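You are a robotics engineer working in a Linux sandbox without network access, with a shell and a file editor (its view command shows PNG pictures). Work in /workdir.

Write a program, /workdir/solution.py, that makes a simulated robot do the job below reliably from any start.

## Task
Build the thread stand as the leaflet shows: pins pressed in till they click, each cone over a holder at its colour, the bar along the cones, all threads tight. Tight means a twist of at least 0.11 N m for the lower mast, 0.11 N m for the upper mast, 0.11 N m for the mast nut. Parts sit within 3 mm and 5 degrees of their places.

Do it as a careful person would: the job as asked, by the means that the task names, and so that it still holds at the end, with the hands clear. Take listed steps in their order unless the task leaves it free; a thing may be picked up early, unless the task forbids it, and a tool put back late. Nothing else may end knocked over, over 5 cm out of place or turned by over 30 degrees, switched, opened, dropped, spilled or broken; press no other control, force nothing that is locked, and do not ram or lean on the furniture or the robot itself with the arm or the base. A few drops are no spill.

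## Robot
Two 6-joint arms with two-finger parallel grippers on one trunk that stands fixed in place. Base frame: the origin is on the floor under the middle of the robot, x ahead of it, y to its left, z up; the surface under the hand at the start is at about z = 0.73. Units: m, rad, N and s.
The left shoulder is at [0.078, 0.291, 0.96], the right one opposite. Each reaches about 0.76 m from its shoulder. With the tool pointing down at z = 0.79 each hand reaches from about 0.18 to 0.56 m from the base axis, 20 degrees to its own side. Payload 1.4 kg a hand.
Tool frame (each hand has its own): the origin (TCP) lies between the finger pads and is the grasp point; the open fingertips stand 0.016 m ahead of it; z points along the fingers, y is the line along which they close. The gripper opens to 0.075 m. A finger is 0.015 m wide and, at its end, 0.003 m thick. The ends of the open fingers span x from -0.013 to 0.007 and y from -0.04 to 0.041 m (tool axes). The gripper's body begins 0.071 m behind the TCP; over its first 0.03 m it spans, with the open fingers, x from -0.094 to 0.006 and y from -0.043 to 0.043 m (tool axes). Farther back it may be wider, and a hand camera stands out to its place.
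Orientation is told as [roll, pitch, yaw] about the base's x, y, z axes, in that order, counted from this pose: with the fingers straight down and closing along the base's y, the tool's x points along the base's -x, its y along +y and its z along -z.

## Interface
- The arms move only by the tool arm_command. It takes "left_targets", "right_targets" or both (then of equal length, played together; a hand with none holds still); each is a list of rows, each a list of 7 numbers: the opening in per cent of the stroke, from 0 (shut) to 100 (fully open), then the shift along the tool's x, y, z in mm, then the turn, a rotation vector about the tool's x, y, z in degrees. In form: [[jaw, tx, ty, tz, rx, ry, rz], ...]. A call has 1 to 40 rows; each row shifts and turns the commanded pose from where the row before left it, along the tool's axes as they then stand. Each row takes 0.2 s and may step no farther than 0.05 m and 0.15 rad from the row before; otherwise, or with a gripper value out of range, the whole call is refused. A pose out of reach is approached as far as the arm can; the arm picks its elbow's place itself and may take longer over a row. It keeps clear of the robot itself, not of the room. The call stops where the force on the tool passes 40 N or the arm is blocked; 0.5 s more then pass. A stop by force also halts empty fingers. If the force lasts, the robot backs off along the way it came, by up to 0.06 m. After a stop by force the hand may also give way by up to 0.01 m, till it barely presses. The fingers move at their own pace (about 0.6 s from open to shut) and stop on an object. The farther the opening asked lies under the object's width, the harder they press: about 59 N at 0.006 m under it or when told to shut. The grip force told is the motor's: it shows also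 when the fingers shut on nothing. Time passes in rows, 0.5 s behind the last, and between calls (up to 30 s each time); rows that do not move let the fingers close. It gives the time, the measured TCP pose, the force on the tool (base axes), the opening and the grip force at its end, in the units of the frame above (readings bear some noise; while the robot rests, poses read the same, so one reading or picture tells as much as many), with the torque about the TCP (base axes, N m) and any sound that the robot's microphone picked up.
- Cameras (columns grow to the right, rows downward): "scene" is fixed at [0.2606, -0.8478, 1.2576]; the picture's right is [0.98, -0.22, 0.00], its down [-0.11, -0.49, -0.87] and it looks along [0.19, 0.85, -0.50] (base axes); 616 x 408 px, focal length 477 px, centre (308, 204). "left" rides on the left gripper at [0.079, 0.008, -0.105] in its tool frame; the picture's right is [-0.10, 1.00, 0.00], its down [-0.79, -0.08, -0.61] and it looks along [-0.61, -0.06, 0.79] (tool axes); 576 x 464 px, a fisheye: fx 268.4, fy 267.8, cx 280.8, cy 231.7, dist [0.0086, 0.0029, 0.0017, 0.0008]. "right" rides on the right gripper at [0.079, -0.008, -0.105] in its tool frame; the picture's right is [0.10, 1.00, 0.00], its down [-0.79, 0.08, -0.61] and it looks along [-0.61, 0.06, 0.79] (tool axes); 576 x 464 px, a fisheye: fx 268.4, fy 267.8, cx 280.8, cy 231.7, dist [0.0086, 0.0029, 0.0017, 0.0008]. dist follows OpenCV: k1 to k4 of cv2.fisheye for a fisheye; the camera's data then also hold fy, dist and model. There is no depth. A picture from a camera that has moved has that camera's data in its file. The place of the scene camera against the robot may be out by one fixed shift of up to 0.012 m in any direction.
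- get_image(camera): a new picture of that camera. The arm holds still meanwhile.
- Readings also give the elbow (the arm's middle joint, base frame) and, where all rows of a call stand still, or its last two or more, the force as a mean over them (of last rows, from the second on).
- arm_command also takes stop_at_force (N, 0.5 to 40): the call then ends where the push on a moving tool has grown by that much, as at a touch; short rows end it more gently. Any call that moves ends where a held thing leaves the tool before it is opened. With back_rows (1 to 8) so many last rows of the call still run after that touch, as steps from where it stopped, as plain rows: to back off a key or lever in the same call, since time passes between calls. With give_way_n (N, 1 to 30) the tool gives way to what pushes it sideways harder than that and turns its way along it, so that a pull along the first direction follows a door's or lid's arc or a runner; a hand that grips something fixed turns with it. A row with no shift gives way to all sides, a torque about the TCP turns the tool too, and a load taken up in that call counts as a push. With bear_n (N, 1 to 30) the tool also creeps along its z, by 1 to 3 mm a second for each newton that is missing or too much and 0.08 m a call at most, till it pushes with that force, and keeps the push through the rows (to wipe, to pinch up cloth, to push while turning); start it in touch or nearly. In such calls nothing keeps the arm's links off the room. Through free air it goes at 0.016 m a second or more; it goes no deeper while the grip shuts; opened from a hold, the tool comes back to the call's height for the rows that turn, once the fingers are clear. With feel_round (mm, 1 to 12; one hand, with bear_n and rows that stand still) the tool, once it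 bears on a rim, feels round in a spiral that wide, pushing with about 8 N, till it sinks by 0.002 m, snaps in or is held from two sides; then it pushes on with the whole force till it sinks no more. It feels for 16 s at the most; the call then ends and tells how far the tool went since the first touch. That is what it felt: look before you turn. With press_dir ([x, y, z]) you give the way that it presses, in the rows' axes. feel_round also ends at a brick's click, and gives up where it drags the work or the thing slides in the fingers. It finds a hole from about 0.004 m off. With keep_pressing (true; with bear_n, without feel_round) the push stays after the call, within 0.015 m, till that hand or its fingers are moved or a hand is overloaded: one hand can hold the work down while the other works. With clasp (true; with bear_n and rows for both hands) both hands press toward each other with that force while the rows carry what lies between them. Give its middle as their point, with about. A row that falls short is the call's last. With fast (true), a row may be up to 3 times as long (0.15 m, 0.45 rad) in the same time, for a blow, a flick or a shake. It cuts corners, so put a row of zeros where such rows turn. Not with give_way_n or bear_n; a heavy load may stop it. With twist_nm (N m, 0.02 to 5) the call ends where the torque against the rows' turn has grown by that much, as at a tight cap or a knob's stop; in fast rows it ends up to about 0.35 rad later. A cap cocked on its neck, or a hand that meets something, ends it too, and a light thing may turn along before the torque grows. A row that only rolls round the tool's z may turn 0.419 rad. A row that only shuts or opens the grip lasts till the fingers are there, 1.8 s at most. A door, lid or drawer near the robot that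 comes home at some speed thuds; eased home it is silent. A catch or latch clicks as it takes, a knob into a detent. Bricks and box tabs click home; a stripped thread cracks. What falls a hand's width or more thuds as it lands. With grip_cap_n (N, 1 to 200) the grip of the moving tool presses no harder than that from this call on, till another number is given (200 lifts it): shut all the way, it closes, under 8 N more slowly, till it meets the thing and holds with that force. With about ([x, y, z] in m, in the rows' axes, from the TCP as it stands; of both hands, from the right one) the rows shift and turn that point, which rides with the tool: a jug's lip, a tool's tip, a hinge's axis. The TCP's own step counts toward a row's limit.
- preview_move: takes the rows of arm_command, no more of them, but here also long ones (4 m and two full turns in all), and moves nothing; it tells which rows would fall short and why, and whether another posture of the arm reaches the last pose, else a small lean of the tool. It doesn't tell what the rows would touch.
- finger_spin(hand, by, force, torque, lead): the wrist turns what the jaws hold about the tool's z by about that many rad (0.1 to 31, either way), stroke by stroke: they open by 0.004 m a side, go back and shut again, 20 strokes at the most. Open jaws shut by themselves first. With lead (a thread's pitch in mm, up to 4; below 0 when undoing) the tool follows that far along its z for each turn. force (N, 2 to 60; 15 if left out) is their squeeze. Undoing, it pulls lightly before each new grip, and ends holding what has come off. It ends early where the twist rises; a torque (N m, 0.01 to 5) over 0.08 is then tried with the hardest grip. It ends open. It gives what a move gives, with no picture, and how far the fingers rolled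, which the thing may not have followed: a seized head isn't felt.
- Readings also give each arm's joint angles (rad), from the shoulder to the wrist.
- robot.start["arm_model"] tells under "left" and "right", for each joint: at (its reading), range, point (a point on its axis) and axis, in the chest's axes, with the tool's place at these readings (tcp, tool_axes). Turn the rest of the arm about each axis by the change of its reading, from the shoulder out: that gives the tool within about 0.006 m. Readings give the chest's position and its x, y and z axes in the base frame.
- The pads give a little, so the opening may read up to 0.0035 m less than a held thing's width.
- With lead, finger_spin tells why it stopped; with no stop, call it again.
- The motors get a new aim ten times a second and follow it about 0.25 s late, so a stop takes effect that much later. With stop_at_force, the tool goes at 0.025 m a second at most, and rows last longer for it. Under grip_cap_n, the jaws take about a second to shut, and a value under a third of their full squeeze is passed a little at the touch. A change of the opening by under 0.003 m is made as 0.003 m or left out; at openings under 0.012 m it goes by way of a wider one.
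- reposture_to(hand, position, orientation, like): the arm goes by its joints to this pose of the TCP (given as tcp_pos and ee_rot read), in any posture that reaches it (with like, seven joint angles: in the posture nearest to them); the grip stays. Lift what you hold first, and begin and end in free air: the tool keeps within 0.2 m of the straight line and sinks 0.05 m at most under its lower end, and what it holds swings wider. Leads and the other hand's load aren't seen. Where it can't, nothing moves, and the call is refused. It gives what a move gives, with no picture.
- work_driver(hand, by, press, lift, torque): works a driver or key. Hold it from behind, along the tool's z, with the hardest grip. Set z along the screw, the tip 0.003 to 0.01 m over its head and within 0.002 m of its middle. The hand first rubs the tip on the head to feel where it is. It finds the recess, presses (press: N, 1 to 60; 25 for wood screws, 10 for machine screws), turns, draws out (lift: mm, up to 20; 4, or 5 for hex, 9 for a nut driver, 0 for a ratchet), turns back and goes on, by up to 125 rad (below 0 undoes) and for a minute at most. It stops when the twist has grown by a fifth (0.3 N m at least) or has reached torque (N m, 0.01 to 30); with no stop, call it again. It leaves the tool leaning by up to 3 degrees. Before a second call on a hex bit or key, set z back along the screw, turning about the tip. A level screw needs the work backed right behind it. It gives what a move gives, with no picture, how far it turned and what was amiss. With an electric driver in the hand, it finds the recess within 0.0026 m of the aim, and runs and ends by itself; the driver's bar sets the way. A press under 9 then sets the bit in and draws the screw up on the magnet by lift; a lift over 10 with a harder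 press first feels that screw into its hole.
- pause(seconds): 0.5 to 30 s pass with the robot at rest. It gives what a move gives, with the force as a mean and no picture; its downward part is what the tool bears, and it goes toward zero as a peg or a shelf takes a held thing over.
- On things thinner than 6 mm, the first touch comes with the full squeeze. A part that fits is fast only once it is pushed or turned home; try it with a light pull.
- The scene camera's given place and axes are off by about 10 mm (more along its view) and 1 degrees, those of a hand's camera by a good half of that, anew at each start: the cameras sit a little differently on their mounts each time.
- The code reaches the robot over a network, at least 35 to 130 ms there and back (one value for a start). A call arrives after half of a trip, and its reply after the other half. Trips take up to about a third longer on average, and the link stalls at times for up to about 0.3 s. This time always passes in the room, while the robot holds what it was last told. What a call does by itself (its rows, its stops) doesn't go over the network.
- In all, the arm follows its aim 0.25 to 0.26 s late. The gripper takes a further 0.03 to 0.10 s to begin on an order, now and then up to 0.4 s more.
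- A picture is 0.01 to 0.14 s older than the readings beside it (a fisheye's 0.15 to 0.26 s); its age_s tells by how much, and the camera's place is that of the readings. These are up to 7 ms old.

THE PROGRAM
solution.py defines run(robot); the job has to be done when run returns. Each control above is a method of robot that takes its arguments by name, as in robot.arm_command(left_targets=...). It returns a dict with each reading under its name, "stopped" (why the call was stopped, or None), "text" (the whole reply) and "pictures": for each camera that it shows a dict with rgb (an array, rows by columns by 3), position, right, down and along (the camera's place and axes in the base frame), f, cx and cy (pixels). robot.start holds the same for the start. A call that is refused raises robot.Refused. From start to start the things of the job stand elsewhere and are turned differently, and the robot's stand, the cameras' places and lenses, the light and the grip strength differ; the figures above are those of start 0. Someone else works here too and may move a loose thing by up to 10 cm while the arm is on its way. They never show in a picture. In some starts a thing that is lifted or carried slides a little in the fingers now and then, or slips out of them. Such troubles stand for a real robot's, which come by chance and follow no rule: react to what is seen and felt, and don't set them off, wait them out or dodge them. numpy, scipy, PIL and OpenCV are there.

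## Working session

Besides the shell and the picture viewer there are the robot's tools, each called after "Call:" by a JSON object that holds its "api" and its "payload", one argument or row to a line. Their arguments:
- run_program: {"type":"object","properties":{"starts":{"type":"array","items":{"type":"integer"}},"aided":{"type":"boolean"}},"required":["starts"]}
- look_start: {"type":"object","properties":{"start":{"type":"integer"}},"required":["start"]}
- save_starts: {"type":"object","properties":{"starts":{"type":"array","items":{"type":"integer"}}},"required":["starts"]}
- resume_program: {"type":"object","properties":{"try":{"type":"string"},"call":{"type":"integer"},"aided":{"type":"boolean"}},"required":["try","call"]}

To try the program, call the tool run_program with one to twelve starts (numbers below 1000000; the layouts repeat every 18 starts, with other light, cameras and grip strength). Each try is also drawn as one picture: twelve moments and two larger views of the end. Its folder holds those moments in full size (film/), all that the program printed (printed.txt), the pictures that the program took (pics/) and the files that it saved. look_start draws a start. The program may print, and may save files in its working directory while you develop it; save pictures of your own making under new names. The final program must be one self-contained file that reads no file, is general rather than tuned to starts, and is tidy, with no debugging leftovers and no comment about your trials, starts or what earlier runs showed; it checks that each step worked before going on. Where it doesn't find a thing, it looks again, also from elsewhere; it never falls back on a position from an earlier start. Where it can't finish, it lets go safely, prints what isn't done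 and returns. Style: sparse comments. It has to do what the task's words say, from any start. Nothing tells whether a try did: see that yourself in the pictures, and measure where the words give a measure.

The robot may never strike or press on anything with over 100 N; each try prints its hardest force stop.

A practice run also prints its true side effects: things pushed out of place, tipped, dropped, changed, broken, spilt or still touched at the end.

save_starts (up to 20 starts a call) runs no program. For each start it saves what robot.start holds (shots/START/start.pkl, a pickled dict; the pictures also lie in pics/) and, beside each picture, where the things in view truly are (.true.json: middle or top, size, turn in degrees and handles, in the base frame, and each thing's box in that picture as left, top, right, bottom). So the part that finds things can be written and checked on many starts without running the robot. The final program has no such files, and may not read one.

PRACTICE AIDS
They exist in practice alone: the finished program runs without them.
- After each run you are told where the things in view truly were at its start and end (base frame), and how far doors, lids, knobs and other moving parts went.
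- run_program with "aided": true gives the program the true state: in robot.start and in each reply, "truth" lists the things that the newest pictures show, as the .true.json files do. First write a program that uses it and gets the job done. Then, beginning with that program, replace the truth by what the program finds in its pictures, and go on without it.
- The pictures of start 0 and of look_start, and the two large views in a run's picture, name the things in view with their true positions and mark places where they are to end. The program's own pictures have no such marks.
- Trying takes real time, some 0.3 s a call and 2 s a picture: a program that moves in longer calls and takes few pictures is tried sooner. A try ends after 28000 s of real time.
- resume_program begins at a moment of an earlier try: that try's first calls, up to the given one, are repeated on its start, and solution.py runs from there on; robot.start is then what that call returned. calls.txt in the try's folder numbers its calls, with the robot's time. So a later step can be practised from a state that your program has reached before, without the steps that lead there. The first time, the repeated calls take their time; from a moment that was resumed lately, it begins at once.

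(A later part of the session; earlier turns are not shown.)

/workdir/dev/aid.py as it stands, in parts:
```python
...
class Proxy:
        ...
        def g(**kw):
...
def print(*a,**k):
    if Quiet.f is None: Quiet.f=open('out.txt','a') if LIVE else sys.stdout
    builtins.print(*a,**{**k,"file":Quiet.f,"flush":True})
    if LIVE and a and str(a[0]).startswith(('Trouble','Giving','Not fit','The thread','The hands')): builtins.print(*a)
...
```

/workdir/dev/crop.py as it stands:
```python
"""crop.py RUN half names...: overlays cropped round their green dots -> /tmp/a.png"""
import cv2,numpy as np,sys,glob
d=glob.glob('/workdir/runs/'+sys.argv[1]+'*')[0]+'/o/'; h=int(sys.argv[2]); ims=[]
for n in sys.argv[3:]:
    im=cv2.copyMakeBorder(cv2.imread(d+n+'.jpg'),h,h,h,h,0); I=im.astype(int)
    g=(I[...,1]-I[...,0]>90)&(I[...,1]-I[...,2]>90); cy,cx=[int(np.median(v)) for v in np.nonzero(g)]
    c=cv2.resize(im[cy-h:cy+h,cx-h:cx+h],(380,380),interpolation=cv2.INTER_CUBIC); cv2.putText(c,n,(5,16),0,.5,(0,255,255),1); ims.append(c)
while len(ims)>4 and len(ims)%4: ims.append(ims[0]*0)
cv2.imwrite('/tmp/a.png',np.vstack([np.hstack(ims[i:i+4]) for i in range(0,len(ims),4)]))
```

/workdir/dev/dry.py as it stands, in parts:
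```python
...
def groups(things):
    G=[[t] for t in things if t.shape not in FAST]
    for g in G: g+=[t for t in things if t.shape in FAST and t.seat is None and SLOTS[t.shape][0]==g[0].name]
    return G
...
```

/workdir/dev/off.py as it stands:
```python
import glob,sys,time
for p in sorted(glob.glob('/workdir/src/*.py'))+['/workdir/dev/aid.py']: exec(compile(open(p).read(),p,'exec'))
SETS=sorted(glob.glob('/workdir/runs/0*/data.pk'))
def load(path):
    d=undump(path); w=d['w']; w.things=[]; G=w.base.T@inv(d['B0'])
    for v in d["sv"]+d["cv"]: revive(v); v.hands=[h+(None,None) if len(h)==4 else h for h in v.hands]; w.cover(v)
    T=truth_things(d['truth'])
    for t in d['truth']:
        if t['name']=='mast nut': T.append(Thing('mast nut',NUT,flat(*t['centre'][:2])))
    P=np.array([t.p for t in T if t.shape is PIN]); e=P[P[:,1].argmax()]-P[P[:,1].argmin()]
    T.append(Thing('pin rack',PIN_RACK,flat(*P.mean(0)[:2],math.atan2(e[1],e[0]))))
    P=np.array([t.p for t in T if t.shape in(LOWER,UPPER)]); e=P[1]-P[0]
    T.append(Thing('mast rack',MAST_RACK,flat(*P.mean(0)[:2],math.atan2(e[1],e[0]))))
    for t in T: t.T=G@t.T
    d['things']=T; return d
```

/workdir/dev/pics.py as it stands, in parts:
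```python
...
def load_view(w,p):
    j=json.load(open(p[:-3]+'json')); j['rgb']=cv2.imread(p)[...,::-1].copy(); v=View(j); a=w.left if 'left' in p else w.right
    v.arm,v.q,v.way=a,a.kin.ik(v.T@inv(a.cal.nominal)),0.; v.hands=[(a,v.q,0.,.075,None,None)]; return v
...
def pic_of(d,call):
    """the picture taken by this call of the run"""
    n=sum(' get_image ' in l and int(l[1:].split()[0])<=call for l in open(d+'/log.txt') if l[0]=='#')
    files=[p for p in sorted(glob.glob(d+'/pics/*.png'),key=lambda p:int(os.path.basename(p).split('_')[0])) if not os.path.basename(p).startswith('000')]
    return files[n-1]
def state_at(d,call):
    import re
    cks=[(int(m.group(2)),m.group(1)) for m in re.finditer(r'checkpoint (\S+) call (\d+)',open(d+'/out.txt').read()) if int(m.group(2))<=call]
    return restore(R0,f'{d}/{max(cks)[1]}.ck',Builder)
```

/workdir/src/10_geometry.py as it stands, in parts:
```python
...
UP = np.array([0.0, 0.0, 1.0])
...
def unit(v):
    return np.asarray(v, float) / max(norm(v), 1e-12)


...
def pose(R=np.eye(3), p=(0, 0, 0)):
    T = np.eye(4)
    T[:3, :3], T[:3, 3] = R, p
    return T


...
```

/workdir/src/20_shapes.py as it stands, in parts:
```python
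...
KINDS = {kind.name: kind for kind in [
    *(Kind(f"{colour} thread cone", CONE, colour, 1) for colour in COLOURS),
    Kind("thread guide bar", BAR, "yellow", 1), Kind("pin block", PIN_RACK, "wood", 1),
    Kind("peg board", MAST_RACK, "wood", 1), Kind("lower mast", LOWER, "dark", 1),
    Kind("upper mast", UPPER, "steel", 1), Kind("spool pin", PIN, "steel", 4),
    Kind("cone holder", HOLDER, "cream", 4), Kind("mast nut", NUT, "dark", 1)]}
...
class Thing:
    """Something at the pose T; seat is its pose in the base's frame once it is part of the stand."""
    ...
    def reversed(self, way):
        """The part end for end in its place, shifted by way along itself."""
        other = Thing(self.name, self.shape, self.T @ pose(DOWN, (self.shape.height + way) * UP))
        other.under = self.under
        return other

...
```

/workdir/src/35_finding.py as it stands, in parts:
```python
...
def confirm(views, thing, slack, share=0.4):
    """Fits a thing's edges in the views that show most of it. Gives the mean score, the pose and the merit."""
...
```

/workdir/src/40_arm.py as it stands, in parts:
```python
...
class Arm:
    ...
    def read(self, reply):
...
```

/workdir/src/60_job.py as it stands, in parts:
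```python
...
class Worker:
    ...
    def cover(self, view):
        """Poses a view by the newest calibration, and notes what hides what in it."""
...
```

View /tmp/a.png

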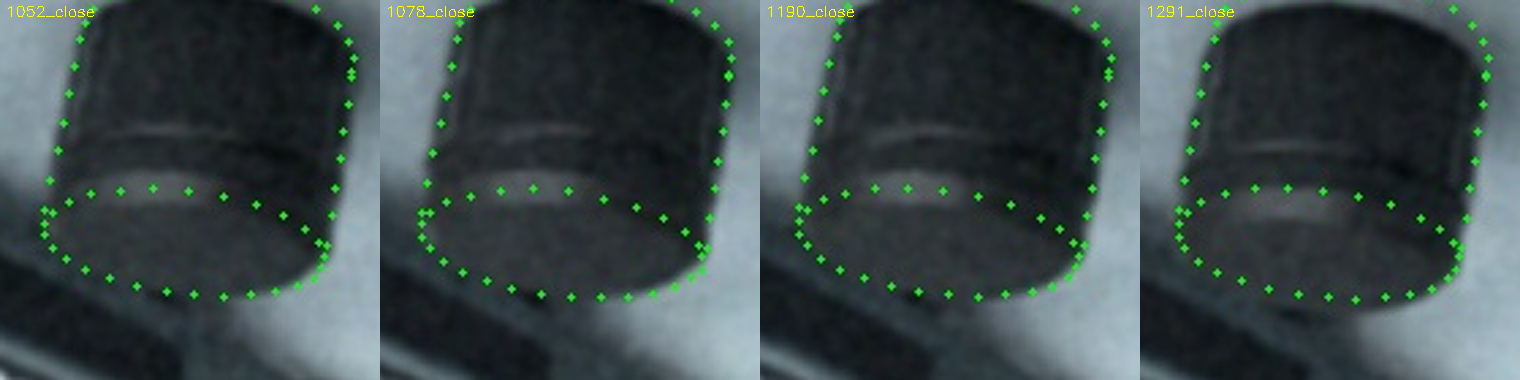

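```bash
cd /workdir; awk '/MARK s4/,/MARK s5/' runs/050_start177/out.txt | grep -v "guess\|^    \|close" | cut -c1-190 | head -120
```

```text
MARK s4 lower mast t=0 checkpoint s4 call 403 real 524 cpu 100
  #403 plan 1.69 ('left', 'lower mast', 0.5, 0.043446498568249246)
  #405 sight lower mast [-0.65  3.33 -1.23  0.11  0.   -0.37] score 0.65 n 290 share 1.00 ([0.611, 0.326], 0.746, 14.0, 0)
  #408 gripped 16.80 51.90 [-0.53  0.11 -0.13  0.57 -0.36  0.15]
# 410 heard: thud
DROP lower mast row 6 of 29 hand [0.61 0.28 0.98]
Trouble: the lower mast slipped out of the fingers.
   at offer:2876 < bring:2475 < mount:2550 < persist:2661 # 412
   truth [('lower mast', [0.676, 0.357, 0.746], 99)]
checkpoint t413 call 413 real 531 cpu 100
  #430 base found 0.88 [ 1.36  0.45 -0.23 -0.01  0.01  0.01]
  #430 slot lower mast ('peg board', 0.03) True 0.16
  #430 slot upper mast ('peg board', -0.03) False 0.67
  #444 base found 0.88 [-0.98 -0.32 -0.12 -0.02  0.03 -0.03]
  #444 slot lower mast ('peg board', 0.03) True 0.16
  #444 slot upper mast ('peg board', -0.03) False 0.66
  #449 rescue lower mast 0.39 ('left', -0.8205917665019584, array([13.39, -2.02, 68.72]), np.float64(0.0572), array([ 0.,  1., -0.]))
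  #451 sight lower mast [ 0.49  0.92  0.18  0.44 -0.1  -0.06] score 0.75 n 112 share 1.00 ([0.676, 0.357], 0.724, 131.0, 99)
  #455 gripped 16.50 51.80 [ 0.42 -0.01 -0.15 -0.15 -0.19  0.12]
  #456 passes -0.01 [(2.3, array([0.35, 0.02, 0.89])), (0.35, array([0.41, 0.06, 0.88]))]
  #459 passed lower mast [-1.28  1.6  -0.45 -0.13 -0.21  0.07] score 0.74 n 81 share 0.84 ([0.355, 0.001], 0.864, 38.0, 90)
  #462 gripped 17.00 52.00 [-0.12 -0.78  0.3   0.49  0.63 -0.11]
  #468 passed lower mast [ 0.77 -1.23  0.74 -1.08 -0.53  0.  ] score 0.63 n 90 share 0.80 ([0.419, 0.097], 0.86, 114.0, 105)
  #472 gripped 16.70 51.50 [ 0.92  0.04 -0.38 -0.24 -0.01 -0.14]
  #477 held -3.2 1.2 lower mast [ 0.67  0.11  1.21  0.07 -0.16  0.  ] score 0.75 n 72 share 0.64 ([0.471, 0.004], 0.792, 21.0, 179)
  #480 side lower mast [-2.18  0.26  2.08  0.05 -0.88  0.11] score 0.97 n 53 share 0.46 ([0.471, 0.004], 0.792, 21.0, 179)
  #480 again lower mast [-0.14  0.19  2.57  0.04 -1.   -0.  ] score 0.74 n 72 share 0.64 ([0.471, 0.004], 0.792, 21.0, 179)
  #480 sight cone stand base [ 0.3  -0.7  -0.07 -0.04 -0.06  0.04] score 0.76 n 408 share 0.87 ([0.466, 0.005], 0.73, -105.0, 0)
  #487 peck 0 [0. 0.] [12.64 -0.59] 10.10 11.20
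  #489 held 4.5 -9.5 lower mast [ 0.04  0.18  0.33  0.04  0.   -0.  ] score 0.36 n 71 share 0.63 ([0.48, -0.001], 0.767, 21.0, 171)
  #492 side lower mast [-14.12   0.41   2.96   0.05   9.01   0.05] score 0.98 n 51 share 0.45 ([0.48, -0.001], 0.767, 21.0, 171)
  #492 again lower mast [-12.98  -0.02   1.44   0.02   8.89  -0.01] score 0.80 n 73 share 0.65 ([0.48, -0.001], 0.767, 21.0, 171)
  #492 sight cone stand base [ 1.14 -1.41 -0.73 -0.06 -0.14  0.01] score 0.73 n 391 share 0.87 ([0.466, 0.005], 0.73, -105.0, 0)
  #501 peck 1 [0. 0.] [7.64 0.05] -0.68 7.80
  #503 held -2.1 -1.0 lower mast [-0.46 -0.04 -0.52 -0.02  0.11 -0.  ] score 0.76 n 75 share 0.66 ([0.479, -0.001], 0.758, 21.0, 179)
  #506 side lower mast [-1.1   0.05  0.09  0.01  1.09 -0.01] score 0.97 n 50 share 0.44 ([0.479, -0.001], 0.757, 21.0, 179)
  #506 again lower mast [-1.1  -0.02 -0.1  -0.02  1.02 -0.  ] score 0.76 n 73 share 0.65 ([0.479, -0.001], 0.757, 21.0, 179)
  #506 sight cone stand base [ 1.07 -2.11 -0.4  -0.14 -0.1  -0.13] score 0.77 n 357 share 0.83 ([0.466, 0.005], 0.73, -105.0, 0)
  #515 peck 2 [0. 0.] [6.77 0.14] -0.90 5.20
  #517 held -2.4 -0.2 lower mast [ 0.2  -0.03 -0.01 -0.02 -0.1   0.  ] score 0.72 n 73 share 0.65 ([0.478, -0.001], 0.759, 21.0, 180)
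  #520 side lower mast [-0.23  0.15  0.44  0.02  0.12  0.  ] score 0.94 n 51 share 0.45 ([0.478, -0.001], 0.759, 21.0, 180)
  #520 again lower mast [-0.55  0.02  1.25 -0.02  0.21 -0.  ] score 0.75 n 69 share 0.61 ([0.478, -0.001], 0.759, 21.0, 180)
  #520 sight cone stand base [ 0.87 -2.01 -0.31 -0.07 -0.07  0.03] score 0.80 n 355 share 0.83 ([0.466, 0.005], 0.73, -105.0, 0)
  #529 peck 3 [0. 0.] [ 6.1  -0.41] 0.52 5.70
  #531 held -2.5 -1.4 lower mast [ 0.12  0.    0.1  -0.01 -0.08 -0.  ] score 0.76 n 70 share 0.62 ([0.477, -0.001], 0.765, 21.0, 179)
  #534 side lower mast [ 0.81 -0.12 -0.83 -0.01 -0.36 -0.01] score 0.95 n 51 share 0.45 ([0.477, -0.001], 0.765, 21.0, 179)
  #534 again lower mast [ 0.24 -0.    0.1   0.01 -0.26  0.  ] score 0.79 n 67 share 0.59 ([0.477, -0.001], 0.765, 21.0, 179)
  #534 sight cone stand base [ 0.46 -2.35 -0.3  -0.1  -0.06  0.06] score 0.77 n 364 share 0.86 ([0.466, 0.005], 0.73, -105.0, 0)
  #543 peck 4 [0. 0.] [ 5.85 -0.73] 0.68 4.10
  #552 peck 5 [0. 0.] [ 5.61 -0.33] 0.91 3.60
  #561 peck 6 [0. 0.] [4.79 0.97] 0.96 5.70
  #570 peck 7 [0. 0.] [3.64 0.49] 0.78 4.60
  #572 held -0.5 1.0 lower mast [ 0.16  0.07  0.98  0.02 -0.   -0.  ] score 0.74 n 62 share 0.55 ([0.476, 0.001], 0.762, 21.0, 178)
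  #575 side lower mast [ 3.52 -0.05 -0.72 -0.01 -1.82 -0.03] score 0.96 n 50 share 0.44 ([0.476, 0.001], 0.762, 21.0, 178)
  #575 again lower mast [ 2.77 -0.02 -0.04 -0.03 -1.76  0.  ] score 0.77 n 69 share 0.61 ([0.476, 0.001], 0.762, 21.0, 178)
  #575 sight cone stand base [ 1.05 -2.76 -0.07 -0.11 -0.15 -0.09] score 0.78 n 382 share 0.86 ([0.466, 0.006], 0.73, -105.0, 0)
  #584 peck 8 [-0.5  0. ] [0.89 0.91] 0.68 4.90
  #593 peck 9 [-1.5 -0.5] [ 0.43 -0.03] 0.81 5.40
  #602 peck 10 [-2.  0.] [ 0.09 -0.19] 0.91 5.20
  #611 peck 11 [-2.5  0. ] [-0.97 -1.44] 0.52 4.00
  #613 held -0.4 -3.2 lower mast [ 0.28  0.17 -0.83  0.02 -0.17 -0.  ] score 0.53 n 73 share 0.65 ([0.454, 0.009], 0.757, 21.0, 178)
  #616 side lower mast [ 6.39 -0.17 -1.05 -0.02 -5.18  0.02] score 0.96 n 52 share 0.46 ([0.454, 0.009], 0.757, 21.0, 178)
  #616 again lower mast [ 7.22 -0.04 -0.85  0.04 -5.33  0.  ] score 0.74 n 73 share 0.65 ([0.454, 0.009], 0.757, 21.0, 178)
  #616 sight cone stand base [-0.29 -1.28 -0.1  -0.18 -0.07  0.01] score 0.79 n 438 share 0.83 ([0.465, 0.006], 0.73, -105.0, 0)
  #624 peck 12 [-3.   0.5] [-19.22  -2.78] -4.74 0.50
  #626 held -2.5 -0.4 lower mast [ 0.26 -0.03 -0.06  0.02 -0.12  0.  ] score 0.75 n 74 share 0.65 ([0.451, 0.017], 0.774, 21.0, 179)
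  #629 side lower mast [-1.22 -0.12 -1.28 -0.02  0.14  0.03] score 0.96 n 52 share 0.46 ([0.451, 0.016], 0.774, 21.0, 179)
  #629 again lower mast [-0.79  0.03  0.03  0.03  0.19 -0.  ] score 0.72 n 74 share 0.65 ([0.451, 0.016], 0.774, 21.0, 179)
  #629 sight cone stand base [ 0.4  -0.87  0.9  -0.04 -0.08  0.02] score 0.78 n 459 share 0.86 ([0.465, 0.006], 0.73, -105.0, 0)
  #638 peck 13 [-3.   0.5] [-9.75 -2.28] -1.03 3.50
Trouble: the lower mast doesn't find its place.
   at offer:2442 < offer:2877 < bring:2457 < mount:2550 < persist:2661 # 639
   truth [('lower mast', [0.462, 0.009, 0.83], 179)]
checkpoint t640 call 640 real 822 cpu 157
  #650 base found 0.89 [ 0.82  0.25 -0.23  0.    0.01  0.09]
  #653 held -2.3 -0.1 lower mast [ 0.75 -0.05  0.13  0.01 -0.32  0.  ] score 0.78 n 74 share 0.65 ([0.472, 0.002], 0.782, 21.0, 179)
  #656 side lower mast [ 0.85  0.   -0.31  0.   -0.21 -0.02] score 0.96 n 52 share 0.46 ([0.472, 0.002], 0.782, 21.0, 179)
  #656 again lower mast [ 0.85 -0.05  0.06  0.01 -0.29  0.  ] score 0.78 n 74 share 0.65 ([0.472, 0.002], 0.782, 21.0, 179)
  #656 sight cone stand base [-0.16 -1.33 -0.24 -0.04 -0.11  0.06] score 0.77 n 402 share 0.87 ([0.465, 0.006], 0.73, -105.0, 0)
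  #663 peck 0 [0. 0.] [12.62 -0.46] 10.56 9.00
  #665 held 10.2 -10.2 lower mast [-0.24  0.09  0.25  0.01  0.07 -0.  ] score 0.43 n 73 share 0.65 ([0.479, -0.002], 0.768, 21.0, 172)
  #668 side lower mast [-10.85  -0.24  -0.74  -0.03   7.57  -0.  ] score 0.97 n 52 share 0.46 ([0.479, -0.002], 0.768, 21.0, 172)
  #668 again lower mast [-9.87  0.01  0.5  -0.03  7.39 -0.01] score 0.76 n 73 share 0.65 ([0.479, -0.002], 0.768, 21.0, 172)
  #668 sight cone stand base [-0.85 -1.33 -0.34 -0.05 -0.03 -0.02] score 0.76 n 383 share 0.87 ([0.465, 0.006], 0.73, -105.0, 0)
  #677 peck 1 [0. 0.] [13.48  0.2 ] -1.66 3.40
  #679 held 11.4 -10.8 lower mast [-0.48 -0.02  0.04  0.03  0.11  0.  ] score 0.47 n 73 share 0.65 ([0.483, -0.004], 0.76, 21.0, 174)
  #682 side lower mast [-8.97  0.21  1.66  0.03  6.22  0.01] score 0.98 n 49 share 0.43 ([0.483, -0.004], 0.76, 21.0, 174)
  #682 again lower mast [-9.26  0.06  2.54 -0.03  6.38 -0.  ] score 0.88 n 63 share 0.56 ([0.483, -0.004], 0.76, 21.0, 174)
  #682 sight cone stand base [-0.84 -3.   -0.33 -0.14 -0.04  0.  ] score 0.82 n 317 share 0.87 ([0.465, 0.006], 0.73, -105.0, 0)
  #691 peck 2 [0. 0.] [5.7  0.41] 0.87 7.60
  #700 peck 3 [0. 0.] [ 5.22 -0.35] 1.10 4.50
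  #709 peck 4 [0. 0.] [ 4.66 -0.24] 1.13 2.70
  #718 peck 5 [-0.5  0. ] [ 4.21 -0.14] 1.28 3.00
  #720 held -1.3 -1.6 lower mast [-0.17  0.1  -1.49  0.01  0.03 -0.  ] score 0.76 n 76 share 0.67 ([0.477, 0.001], 0.763, 21.0, 179)
  #723 side lower mast [ 2.85 -0.24 -1.66 -0.03 -1.44 -0.03] score 0.96 n 50 share 0.44 ([0.477, 0.001], 0.764, 21.0, 179)
  #723 again lower mast [ 2.83 -0.03 -1.47 -0.02 -1.54  0.  ] score 0.85 n 73 share 0.65 ([0.477, 0.001], 0.764, 21.0, 179)
  #723 sight cone stand base [-0.28 -2.87  0.73 -0.1  -0.07 -0.08] score 0.81 n 345 share 0.86 ([0.465, 0.006], 0.73, -105.0, 0)
  #730 peck 6 [-0.5  0. ] [-16.53  -0.39] -7.93 0.20
  #732 held -3.0 1.4 lower mast [ 0.3   0.05  1.38  0.02 -0.04 -0.  ] score 0.85 n 62 share 0.55 ([0.457, 0.014], 0.773, 21.0, 180)
  #735 side lower mast [ 0.1  -0.09 -0.9  -0.01 -0.84  0.03] score 0.95 n 51 share 0.45 ([0.457, 0.014], 0.773, 21.0, 180)
  #735 again lower mast [ 0.17  0.08  1.71  0.01 -0.73 -0.  ] score 0.85 n 63 share 0.56 ([0.457, 0.014], 0.773, 21.0, 180)
  #735 sight cone stand base [-0.44 -1.33  0.65  0.03 -0.1  -0.03] score 0.79 n 397 share 0.83 ([0.465, 0.006], 0.73, -105.0, 0)
  #744 peck 7 [-0.5  0. ] [-8.83 -0.51] 0.75 6.90
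  #746 held -8.9 -12.8 lower mast [-0.18 -0.01  0.07 -0.    0.05  0.  ] score 0.88 n 63 share 0.56 ([0.465, 0.008], 0.771, 21.0, 180)
  #749 side lower mast [ 0.93 -0.27 -2.36 -0.04 -0.23 -0.02] score 0.94 n 50 share 0.44 ([0.465, 0.008], 0.771, 21.0, 180)
  #749 again lower mast [-0.1  -0.01  0.05 -0.   -0.04  0.  ] score 0.87 n 63 share 0.56 ([0.465, 0.008], 0.771, 21.0, 180)
  #749 sight cone stand base [-0.44 -1.52  0.81  0.04 -0.08  0.06] score 0.80 n 388 share 0.86 ([0.465, 0.006], 0.73, -105.0, 0)
  #756 peck 8 [-0.5  0. ] [ 4.62 -0.2 ] 12.07 8.50
  #758 held -1.3 -1.6 lower mast [-1.26 -0.06 -1.3  -0.04  0.31  0.  ] score 0.79 n 74 share 0.65 ([0.466, 0.007], 0.765, 21.0, 175)
  #761 side lower mast [-2.44 -0.29 -2.19 -0.04  2.1  -0.02] score 0.97 n 51 share 0.45 ([0.466, 0.007], 0.765, 21.0, 175)
  #761 again lower mast [-2.8  -0.03 -0.01 -0.02  2.17 -0.  ] score 0.86 n 63 share 0.56 ([0.466, 0.007], 0.765, 21.0, 175)
  #761 sight cone stand base [-0.47 -1.49  0.28 -0.03 -0.07  0.03] score 0.79 n 392 share 0.86 ([0.465, 0.006], 0.73, -105.0, 0)
  #770 peck 9 [-0.5  0. ] [-12.64   0.14] 0.55 8.20
  #772 held -2.9 -0.4 lower mast [ 0.05 -0.02 -0.28 -0.01 -0.03 -0.  ] score 0.85 n 64 share 0.57 ([0.459, 0.013], 0.766, 21.0, 179)
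  #775 side lower mast [ 0.89 -0.3  -2.19 -0.04 -0.1  -0.02] score 0.96 n 50 share 0.44 ([0.46, 0.013], 0.766, 21.0, 179)
  #775 again lower mast [ 0.19 -0.03 -0.37 -0.02 -0.01  0.  ] score 0.85 n 63 share 0.56 ([0.46, 0.013], 0.766, 21.0, 179)
  #775 sight cone stand base [-0.22 -1.86  0.83 -0.02 -0.1  -0.1 ] score 0.79 n 397 share 0.86 ([0.465, 0.006], 0.73, -105.0, 0)
  #784 peck 10 [-0.5  0. ] [-8.45 -0.05] -0.28 7.20
  #786 held 0.2 -1.0 lower mast [ 0.41 -0.04 -0.8  -0.02 -0.13  0.  ] score 0.84 n 69 share 0.61 ([0.465, 0.008], 0.768, 21.0, 180)
  #789 side lower mast [ 0.17 -0.17 -1.6  -0.03  0.21 -0.01] score 0.95 n 51 share 0.45 ([0.465, 0.008], 0.768, 21.0, 180)
```

```bash
cd /workdir; awk '/MARK s15/,0' runs/050_start176/out.txt | grep -v "^    " | cut -c1-190 | head -30; cat src/50_plan.py
```

```text
MARK s15 mast nut t=0 checkpoint s15 call 885 real 1170 cpu 244
  #885 plan 1.38 ('right', 'mast nut', 0.8, 0.9124355525171406)
  #888 sight mast nut [-1.54 -2.03 -0.44 -0.04  0.02  0.  ] score 0.47 n 55 share 1.00 ([0.656, -0.212], 0.73, 65.0, 0)
  #896 gripped 26.50 58.00 [ 0.62  0.82 -0.25 -0.45  0.09  0.13]
DROP mast nut row 3 of 23 hand [ 0.65 -0.18  0.89]
Trouble: the mast nut slipped out of the fingers.
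   at offer:2876 < bring:2475 < mount:2550 < persist:2661 # 900
   truth [('mast nut', [0.67, -0.213, 0.741], 180)]
checkpoint t901 call 901 real 1179 cpu 245
  #919 base found 0.68 [-0.15 -0.31 -0.3   0.01  0.04  0.15]
  #935 base found 0.69 [ 0.    0.34  0.01 -0.02  0.06 -0.12]
  #935 guess mast nut 0.96 [ 666.5  -226.19  740.83] 0.00
  #935 guess mast nut 0.94 [ 666.5  -226.44  740.05] 179.80
  #935 guess mast nut 0.89 [ 664.76 -223.2   743.17] 89.99
  #935 guess mast nut 0.83 [ 665.09 -224.1   742.96] 89.87
  #935 guess mast nut 0.82 [ 664.09 -219.57  743.53] 89.92
  #935 guess mast nut 0.81 [ 665.13 -223.66  743.17] 90.04
  #939 close mast nut 0.43 7.02 [ 665.35 -226.1   740.93] [-0. -0.  1.]
  #939 close mast nut 0.59 20.33 [ 665.09 -226.1   739.29] [ 0.01  0.   -1.  ]
  #939 close mast nut 0.28 -1.67 [ 660.47 -227.93  742.74] [-0.76  0.65  0.  ]
  #939 close mast nut 0.25 -3.33 [ 663.99 -227.43  743.02] [0.63 0.77 0.  ]
  #939 close mast nut 0.31 0.50 [ 663.82 -228.67  743.41] [-0.78 -0.63 -0.  ]
  #939 close mast nut [-1.73 -0.36  0.72  0.26  0.62 -0.09] score 0.64 n 70 share 1.00 ([0.67, -0.213], 0.73, -19.0, 180)
  #939 close mast nut [-1.18  0.15  0.29  0.26  0.64 -0.07] score 0.55 n 70 share 1.00 ([0.67, -0.213], 0.73, -19.0, 180)
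  #939 rescue mast nut -inf None
  #939 rescue mast nut -inf None
Trouble: the mast nut can't be taken from where it lies.
   at take_up:2119 < bring:2457 < mount:2550 < persist:2661 # 939
   truth [('mast nut', [0.67, -0.213, 0.741], 180)]
checkpoint t940 call 940 real 1271 cpu 274
# ---------------------------------------------------------------- keeping clear

CHEST = [Thing("slab", Block(0.335, 0.87, 0, 0.14), flat(0, 0)), Thing("pole", Block(0.12, 0.08, 0, 0.7), flat(0, 0))]
# The work area: a wall may stand to its left, other things to its right, and the leaflet leans back from its far end.
Bounds = namedtuple("Bounds", "left right far")


def apart(moving, still):
    """How far each sphere of an arm, in each of its postures, is from the other arm."""
    (X, r), ([Y], s) = moving, still
    return (np.sqrt(np.maximum((X ** 2).sum(-1)[..., None] + (Y ** 2).sum(-1) - 2 * X @ Y.T, 0)) - s).min(-1) - r


class Room:
    """What one arm has to keep clear of."""

    def __init__(self, arm, other, things, bounds, width=None, load=True):
        self.arm, self.bounds, self.width, self.load = arm, bounds, width, load
        self.things = CHEST + [t for t in things if t is not arm.held and (not other or t is not other.held)]
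        self.solids, self.other = Solids(self.things), other.balls(other.q) if other else None

    def plus(self, things):
        self.things = self.things + things
        self.solids = Solids(self.things)
        return self

    def clearance(self, Q):
        X, r = self.arm.balls(Q, self.width, self.load)
        gap = X[..., 2] - TABLE
        low = (gap < 0.34) | (X[..., 0] < 0.15)
        gap[low] = np.minimum(gap[low], self.solids.distance(X[low]))
        left, right, far = self.bounds
        beside = np.maximum(X[..., 1] - right, X[..., 2] - TABLE - 0.28)
        behind = np.maximum(0.8 * (far - X[..., 0]) + 0.58 * (X[..., 2] - TABLE), X[..., 2] - TABLE - 0.28)
        gap = np.min([gap, left - X[..., 1], beside, behind], axis=0)
        own = np.concatenate([X[:, :3], np.tile(self.arm.kin.foot + np.outer([0, 0.04], UP), (len(X), 1, 1))], 1)
        gap[:, 12:] = np.minimum(gap[:, 12:], norm(X[:, 12:, None] - own[:, None], axis=-1).min(-1) - 0.055)
        if self.other:
            gap = np.minimum(gap, apart((X, 0), self.other) - 0.035)
        return (gap - r).min(-1)

    def above(self, q):
        """Some postures that lift the hand from where q has it."""
        T = self.arm.kin.fk(q)
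        out = unit(T[:3, 3] * (1, 1, 0) - self.arm.kin.foot * (1, 1, 0))
        for rise, back in ((0.03, 0), (0.07, 0), (0.13, 0), (0.2, 0.03), (0.03, 0.06), (0.1, 0.08), (0.2, 0.12)):
            for tip in (0, 0.15, 0.3, 0.5):
                lifted = self.arm.kin.ik(pose(rotv(np.cross(out, UP) * tip) @ T[:3, :3],
                                              T[:3, 3] + rise * UP - back * out), 0.05)
                if lifted is not None:
                    yield lifted
                    break

    def route(self, goal, margin=0.025):
        """Waypoints to a posture, or None."""
        kin, rng = self.arm.kin, np.random.default_rng(1)
        ends = np.array([self.arm.q, goal])
        tips, given = kin.fk(ends)[:, :3, 3], self.clearance(ends) - 0.002

        def free(a, b):
            Q = np.linspace(a, b, int(np.abs(a - b) @ REACH / 0.012) + 2)
            away = norm(kin.fk(Q)[:, None, :3, 3] - tips, axis=-1)
            need = np.minimum((given + 0.12 * away).min(1), margin)
            return all(np.all(self.clearance(Q[k::4]) >= need[k::4]) for k in range(min(4, len(Q))))

        if free(*ends):
            return [goal]
        nodes = [*ends, *self.above(ends[0]), *self.above(goal)]
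        for _ in range(40):
            p = tips[0] + rng.random() * (tips[1] - tips[0]) + rng.normal(0, 0.07, 3)
            p[2] = rng.uniform(0.95, 1.2)
            q = kin.ik(tool_pose(p, self.arm.bearing(p) + rng.normal(0, 0.4), rng.uniform(0.2, 1.1)), 0.05)
            nodes += [] if q is None else [q]
        nodes = np.array(nodes)
        nodes = nodes[(np.arange(len(nodes)) < 2) | (self.clearance(nodes) > min(given.min(), margin))]
        cost, checked = np.abs(nodes[:, None] - nodes) @ REACH + 0.1, {(0, 1): False}
        cost[0, 1] = cost[1, 0] = 0
        for _ in range(400):
            before = dijkstra(cost, indices=0, return_predecessors=True)[1]
            if before[1] < 0:
                return None
            path = [1]
            while path[0]:
                path.insert(0, before[path[0]])
            for a, b in zip(path, path[1:]):
                if (a, b) not in checked:
                    checked[a, b] = checked[b, a] = free(nodes[a], nodes[b])
                if not checked[a, b]:
                    cost[a, b] = cost[b, a] = 0
                    break
            else:
                return list(nodes[path[1:]])
        return None
```

```bash
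cd /workdir; awk '/MARK s4/,/MARK s5/' runs/050_start177/out.txt | grep "guess\|close\|Trouble\|thud\|truth" | cut -c1-170 | head -50; python3 dev/crop.py 050_start177 130 449_close 451_sight 459_passed 468_passed 477_held 480_side
```

```text
# 410 heard: thud
Trouble: the lower mast slipped out of the fingers.
   truth [('lower mast', [0.676, 0.357, 0.746], 99)]
  #444 guess lower mast 1.16 [673.24 350.1  749.68] 99.46
  #444 guess lower mast 1.05 [679.07 353.83 748.59] 82.69
  #444 guess lower mast 1.00 [673.68 350.44 749.94] 80.34
  #444 guess lower mast 0.91 [661.43 341.86 751.11] 98.52
  #444 guess lower mast 0.55 [626.24 341.18 752.25] 89.81
  #444 guess lower mast 0.41 [626.27 356.82 752.72] 90.21
  #449 close lower mast 0.64 33.75 [673.2  353.73 748.12] [ 0.84  0.51 -0.17]
  #449 close lower mast 0.71 39.92 [675.95 352.1  746.61] [-0.82 -0.55  0.15]
  #449 close lower mast 0.57 28.19 [674.27 354.04 747.81] [-0.84 -0.51  0.17]
  #449 close lower mast 0.67 33.81 [664.19 345.36 751.25] [ 0.8   0.59 -0.12]
  #449 close lower mast 0.65 35.57 [676.1  352.27 747.98] [-0.82 -0.55  0.17]
  #449 close lower mast 0.64 35.01 [681.41 351.37 744.08] [-0.84 -0.52  0.17]
  #449 close lower mast [ 4.14  0.23  3.28  0.45 -1.33 -0.06] score 0.75 n 95 share 0.94 ([0.676, 0.357], 0.724, 131.0, 99)
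  #449 close lower mast [ 2.64  0.65  3.11  0.44 -1.3  -0.03] score 0.63 n 106 share 0.94 ([0.676, 0.357], 0.724, 131.0, 99)
Trouble: the lower mast doesn't find its place.
   truth [('lower mast', [0.462, 0.009, 0.83], 179)]
  #650 close cone holder 0.71 36.29 [424.55 477.13 746.27] [ 0. -0.  1.]
  #650 close cone holder [-1.38 -0.79 -0.12 -0.    0.    0.  ] score 0.71 n 89 share 1.00 ([0.421, 0.48], 0.73, -137.0, 0)
  #650 close cone holder [-1.36 -0.79 -0.04  0.    0.    0.  ] score 0.00 n 0 share 0.00 ([0.421, 0.48], 0.73, -137.0, 0)
  #650 close cone holder [-1.36 -0.79 -0.04  0.    0.    0.  ] score 0.00 n 0 share 0.00 ([0.421, 0.48], 0.73, -137.0, 0)
  #650 close cone holder [-1.36 -0.79 -0.04  0.    0.    0.  ] score 0.00 n 0 share 0.00 ([0.421, 0.48], 0.73, -137.0, 0)
Trouble: the lower mast doesn't find its place.
   truth [('lower mast', [0.459, 0.012, 0.829], 180)]
  #829 close cone holder 0.64 30.35 [423.98 476.4  746.25] [ 0. -0.  1.]
  #829 close cone holder [-0.59 -0.75 -0.06 -0.    0.    0.  ] score 0.64 n 89 share 1.00 ([0.408, 0.37], 0.73, -68.0, 0)
  #829 close cone holder [-0.57 -0.73 -0.02  0.    0.    0.  ] score 0.00 n 0 share 0.00 ([0.408, 0.37], 0.73, -68.0, 0)
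  #829 close cone holder [-0.57 -0.73 -0.02  0.    0.    0.  ] score 0.00 n 0 share 0.00 ([0.408, 0.37], 0.73, -68.0, 0)
  #829 close cone holder [-0.57 -0.73 -0.02  0.    0.    0.  ] score 0.00 n 0 share 0.00 ([0.408, 0.37], 0.73, -68.0, 0)
Trouble: the lower mast doesn't find its place.
   truth [('lower mast', [0.463, 0.01, 0.829], 175)]
# 1038 heard: thud
Trouble: the lower mast slipped out of the fingers.
   truth [('spool pin', [0.454, -0.061, 0.777], 3), ('lower mast', [0.465, -0.036, 0.758], 90)]
  #1073 guess lower mast 1.14 [471.94 -44.14 757.02] 89.90
  #1073 guess lower mast 1.10 [471.1  -42.96 757.64] 90.68
  #1073 guess lower mast 0.96 [471.02 -43.45 758.33] 89.58
  #1073 guess lower mast 0.92 [467.26 -34.21 758.57] 90.32
  #1073 guess lower mast 0.73 [477.15 -58.98 757.77] 89.93
  #1073 guess lower mast 0.70 [465.31 -47.8  775.87] 111.17
  #1077 close lower mast 0.83 53.33 [470.66 -43.78 757.31] [-0.37  0.93  0.01]
  #1077 close lower mast 0.77 45.72 [470.05 -42.61 757.41] [ 0.37 -0.93 -0.  ]
  #1077 close lower mast 0.83 53.29 [470.5  -43.83 757.43] [-0.37  0.93  0.01]
  #1077 close lower mast 0.76 45.53 [469.89 -42.59 757.5 ] [ 0.37 -0.93 -0.  ]
  #1077 close lower mast 0.62 32.11 [474.03 -53.83 757.62] [-0.36  0.93 -0.  ]
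  #1077 close lower mast 0.77 45.97 [470.13 -42.62 757.36] [ 0.37 -0.93 -0.  ]
  #1077 close lower mast 0.66 36.27 [466.37 -31.59 757.08] [ 0.37 -0.93 -0.  ]
  #1077 close lower mast [ 0.02  0.34  0.69 -0.64 -0.24  0.  ] score 0.81 n 102 share 0.90 ([0.465, -0.036], 0.746, 21.0, 90)
```

View /tmp/a.png

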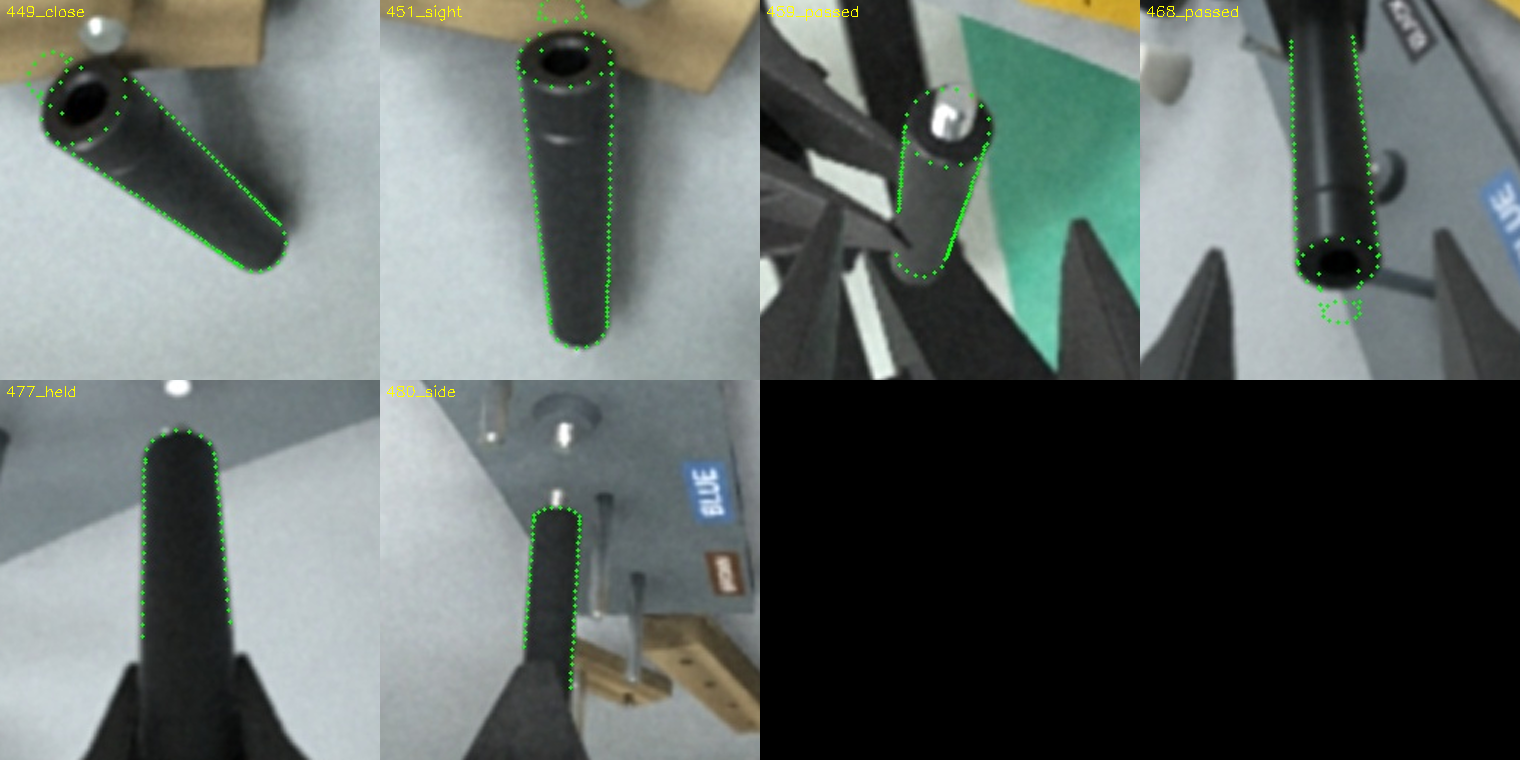

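```bash
cd /workdir; cat > dev/t49.py <<'EOF'
exec(open('/workdir/dev/pics.py').read())
import re
for d in sorted(glob.glob('/workdir/runs/04[3-9]_*')+glob.glob('/workdir/runs/050_*')):
    if not os.path.exists(d+'/out.txt'): continue
    L=open(d+'/out.txt').read().split('\n'); groups={}
    for l in L:
        m=re.match(r'\s*#(\d+) close (lower mast|upper mast) ([\d.]+) (-?[\d.]+) \[(.*?)\] \[(.*?)\]',l)
        if m: groups.setdefault(int(m.group(1)),[]).append((float(m.group(4)),m.group(2),np.array(m.group(5).split(),float)/1000,unit(np.array(m.group(6).split(),float)),float(m.group(3))))
    for n,G in groups.items():
        me,name,mid,ax,sc=max(G,key=lambda g:g[0])
        if sc<.47 or abs(ax[2])>.7: continue
        w=state_at(d,n); w.things=[t for t in w.things if t.name!=name]; w.left.held=w.right.held=None
        calls=[int(l[1:].split()[0]) for l in open(d+'/log.txt') if ' get_image ' in l and int(l[1:].split()[0])<=n][-2:]
        try: views=[load_view(w,pic_of(d,c)) for c in calls]
        except Exception as e: print(d,n,e); continue
        for v in views: w.cover(v)
        sh=KINDS[name].shape; x=unit(np.cross(ax,UP)); R=np.c_[x,np.cross(ax,x),ax]; t=Thing(name,sh,pose(R,mid-R@sh.middle)); t.under=[w.base]
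        out=[]
        for bore in (0,.0042):
            sh.bores=np.array([bore,0]); stud=sh.height-sh.outline[1,1]
            out.append([round(confirm(views,g,.005)[2],1) for g in (t,t.reversed(-stud),t.reversed(-stud/2),t.reversed(0))])
        print(d[-12:],n,name,sc,out)
EOF
python3 dev/t49.py
```

```text
044_start152 591 upper mast 0.74 [[41.2, 33.8, 30.0, 29.5], [43.4, 33.8, 30.0, 29.5]]
044_start152 817 upper mast 0.55 [[4.3, 2.7, 1.6, 5.0], [0.6, 2.7, 1.6, 5.0]]
044_start153 372 lower mast 0.68 [[39.3, 37.5, 37.1, 37.8], [39.3, 36.2, 34.9, 36.3]]
050_start172 526 upper mast 0.47 [[26.0, 23.6, 14.9, 11.4], [26.0, 22.3, 13.2, 11.4]]
050_start172 606 upper mast 0.54 [[26.7, 24.0, 15.2, 13.5], [26.7, 20.0, 14.5, 13.5]]
050_start174 524 upper mast 0.56 [[22.6, 12.1, 7.4, 6.4], [27.4, 12.1, 7.4, 6.4]]
050_start175 421 lower mast 0.66 [[37.4, 29.7, 30.3, 30.6], [37.4, 32.7, 34.6, 26.5]]
050_start175 471 lower mast 0.71 [[39.3, 31.3, 32.0, 38.6], [39.3, 30.3, 30.5, 31.0]]
050_start176 519 upper mast 0.49 [[-0.5, -1.9, -2.2, -1.6], [-0.5, -5.1, -4.1, -5.3]]
050_start177 449 lower mast 0.71 [[9.2, 12.7, 12.8, 0.9], [9.2, 8.0, 6.6, 16.5]]
050_start177 1077 lower mast 0.83 [[46.8, 40.6, 38.5, 38.8], [47.7, 41.6, 39.6, 35.1]]
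050_start178 391 lower mast 0.65 [[38.7, 32.7, 30.3, 26.0], [38.7, 27.7, 27.4, 22.5]]
050_start184 614 lower mast 0.8 [[45.5, 40.8, 40.4, 40.3], [50.6, 40.8, 40.4, 40.3]]
```

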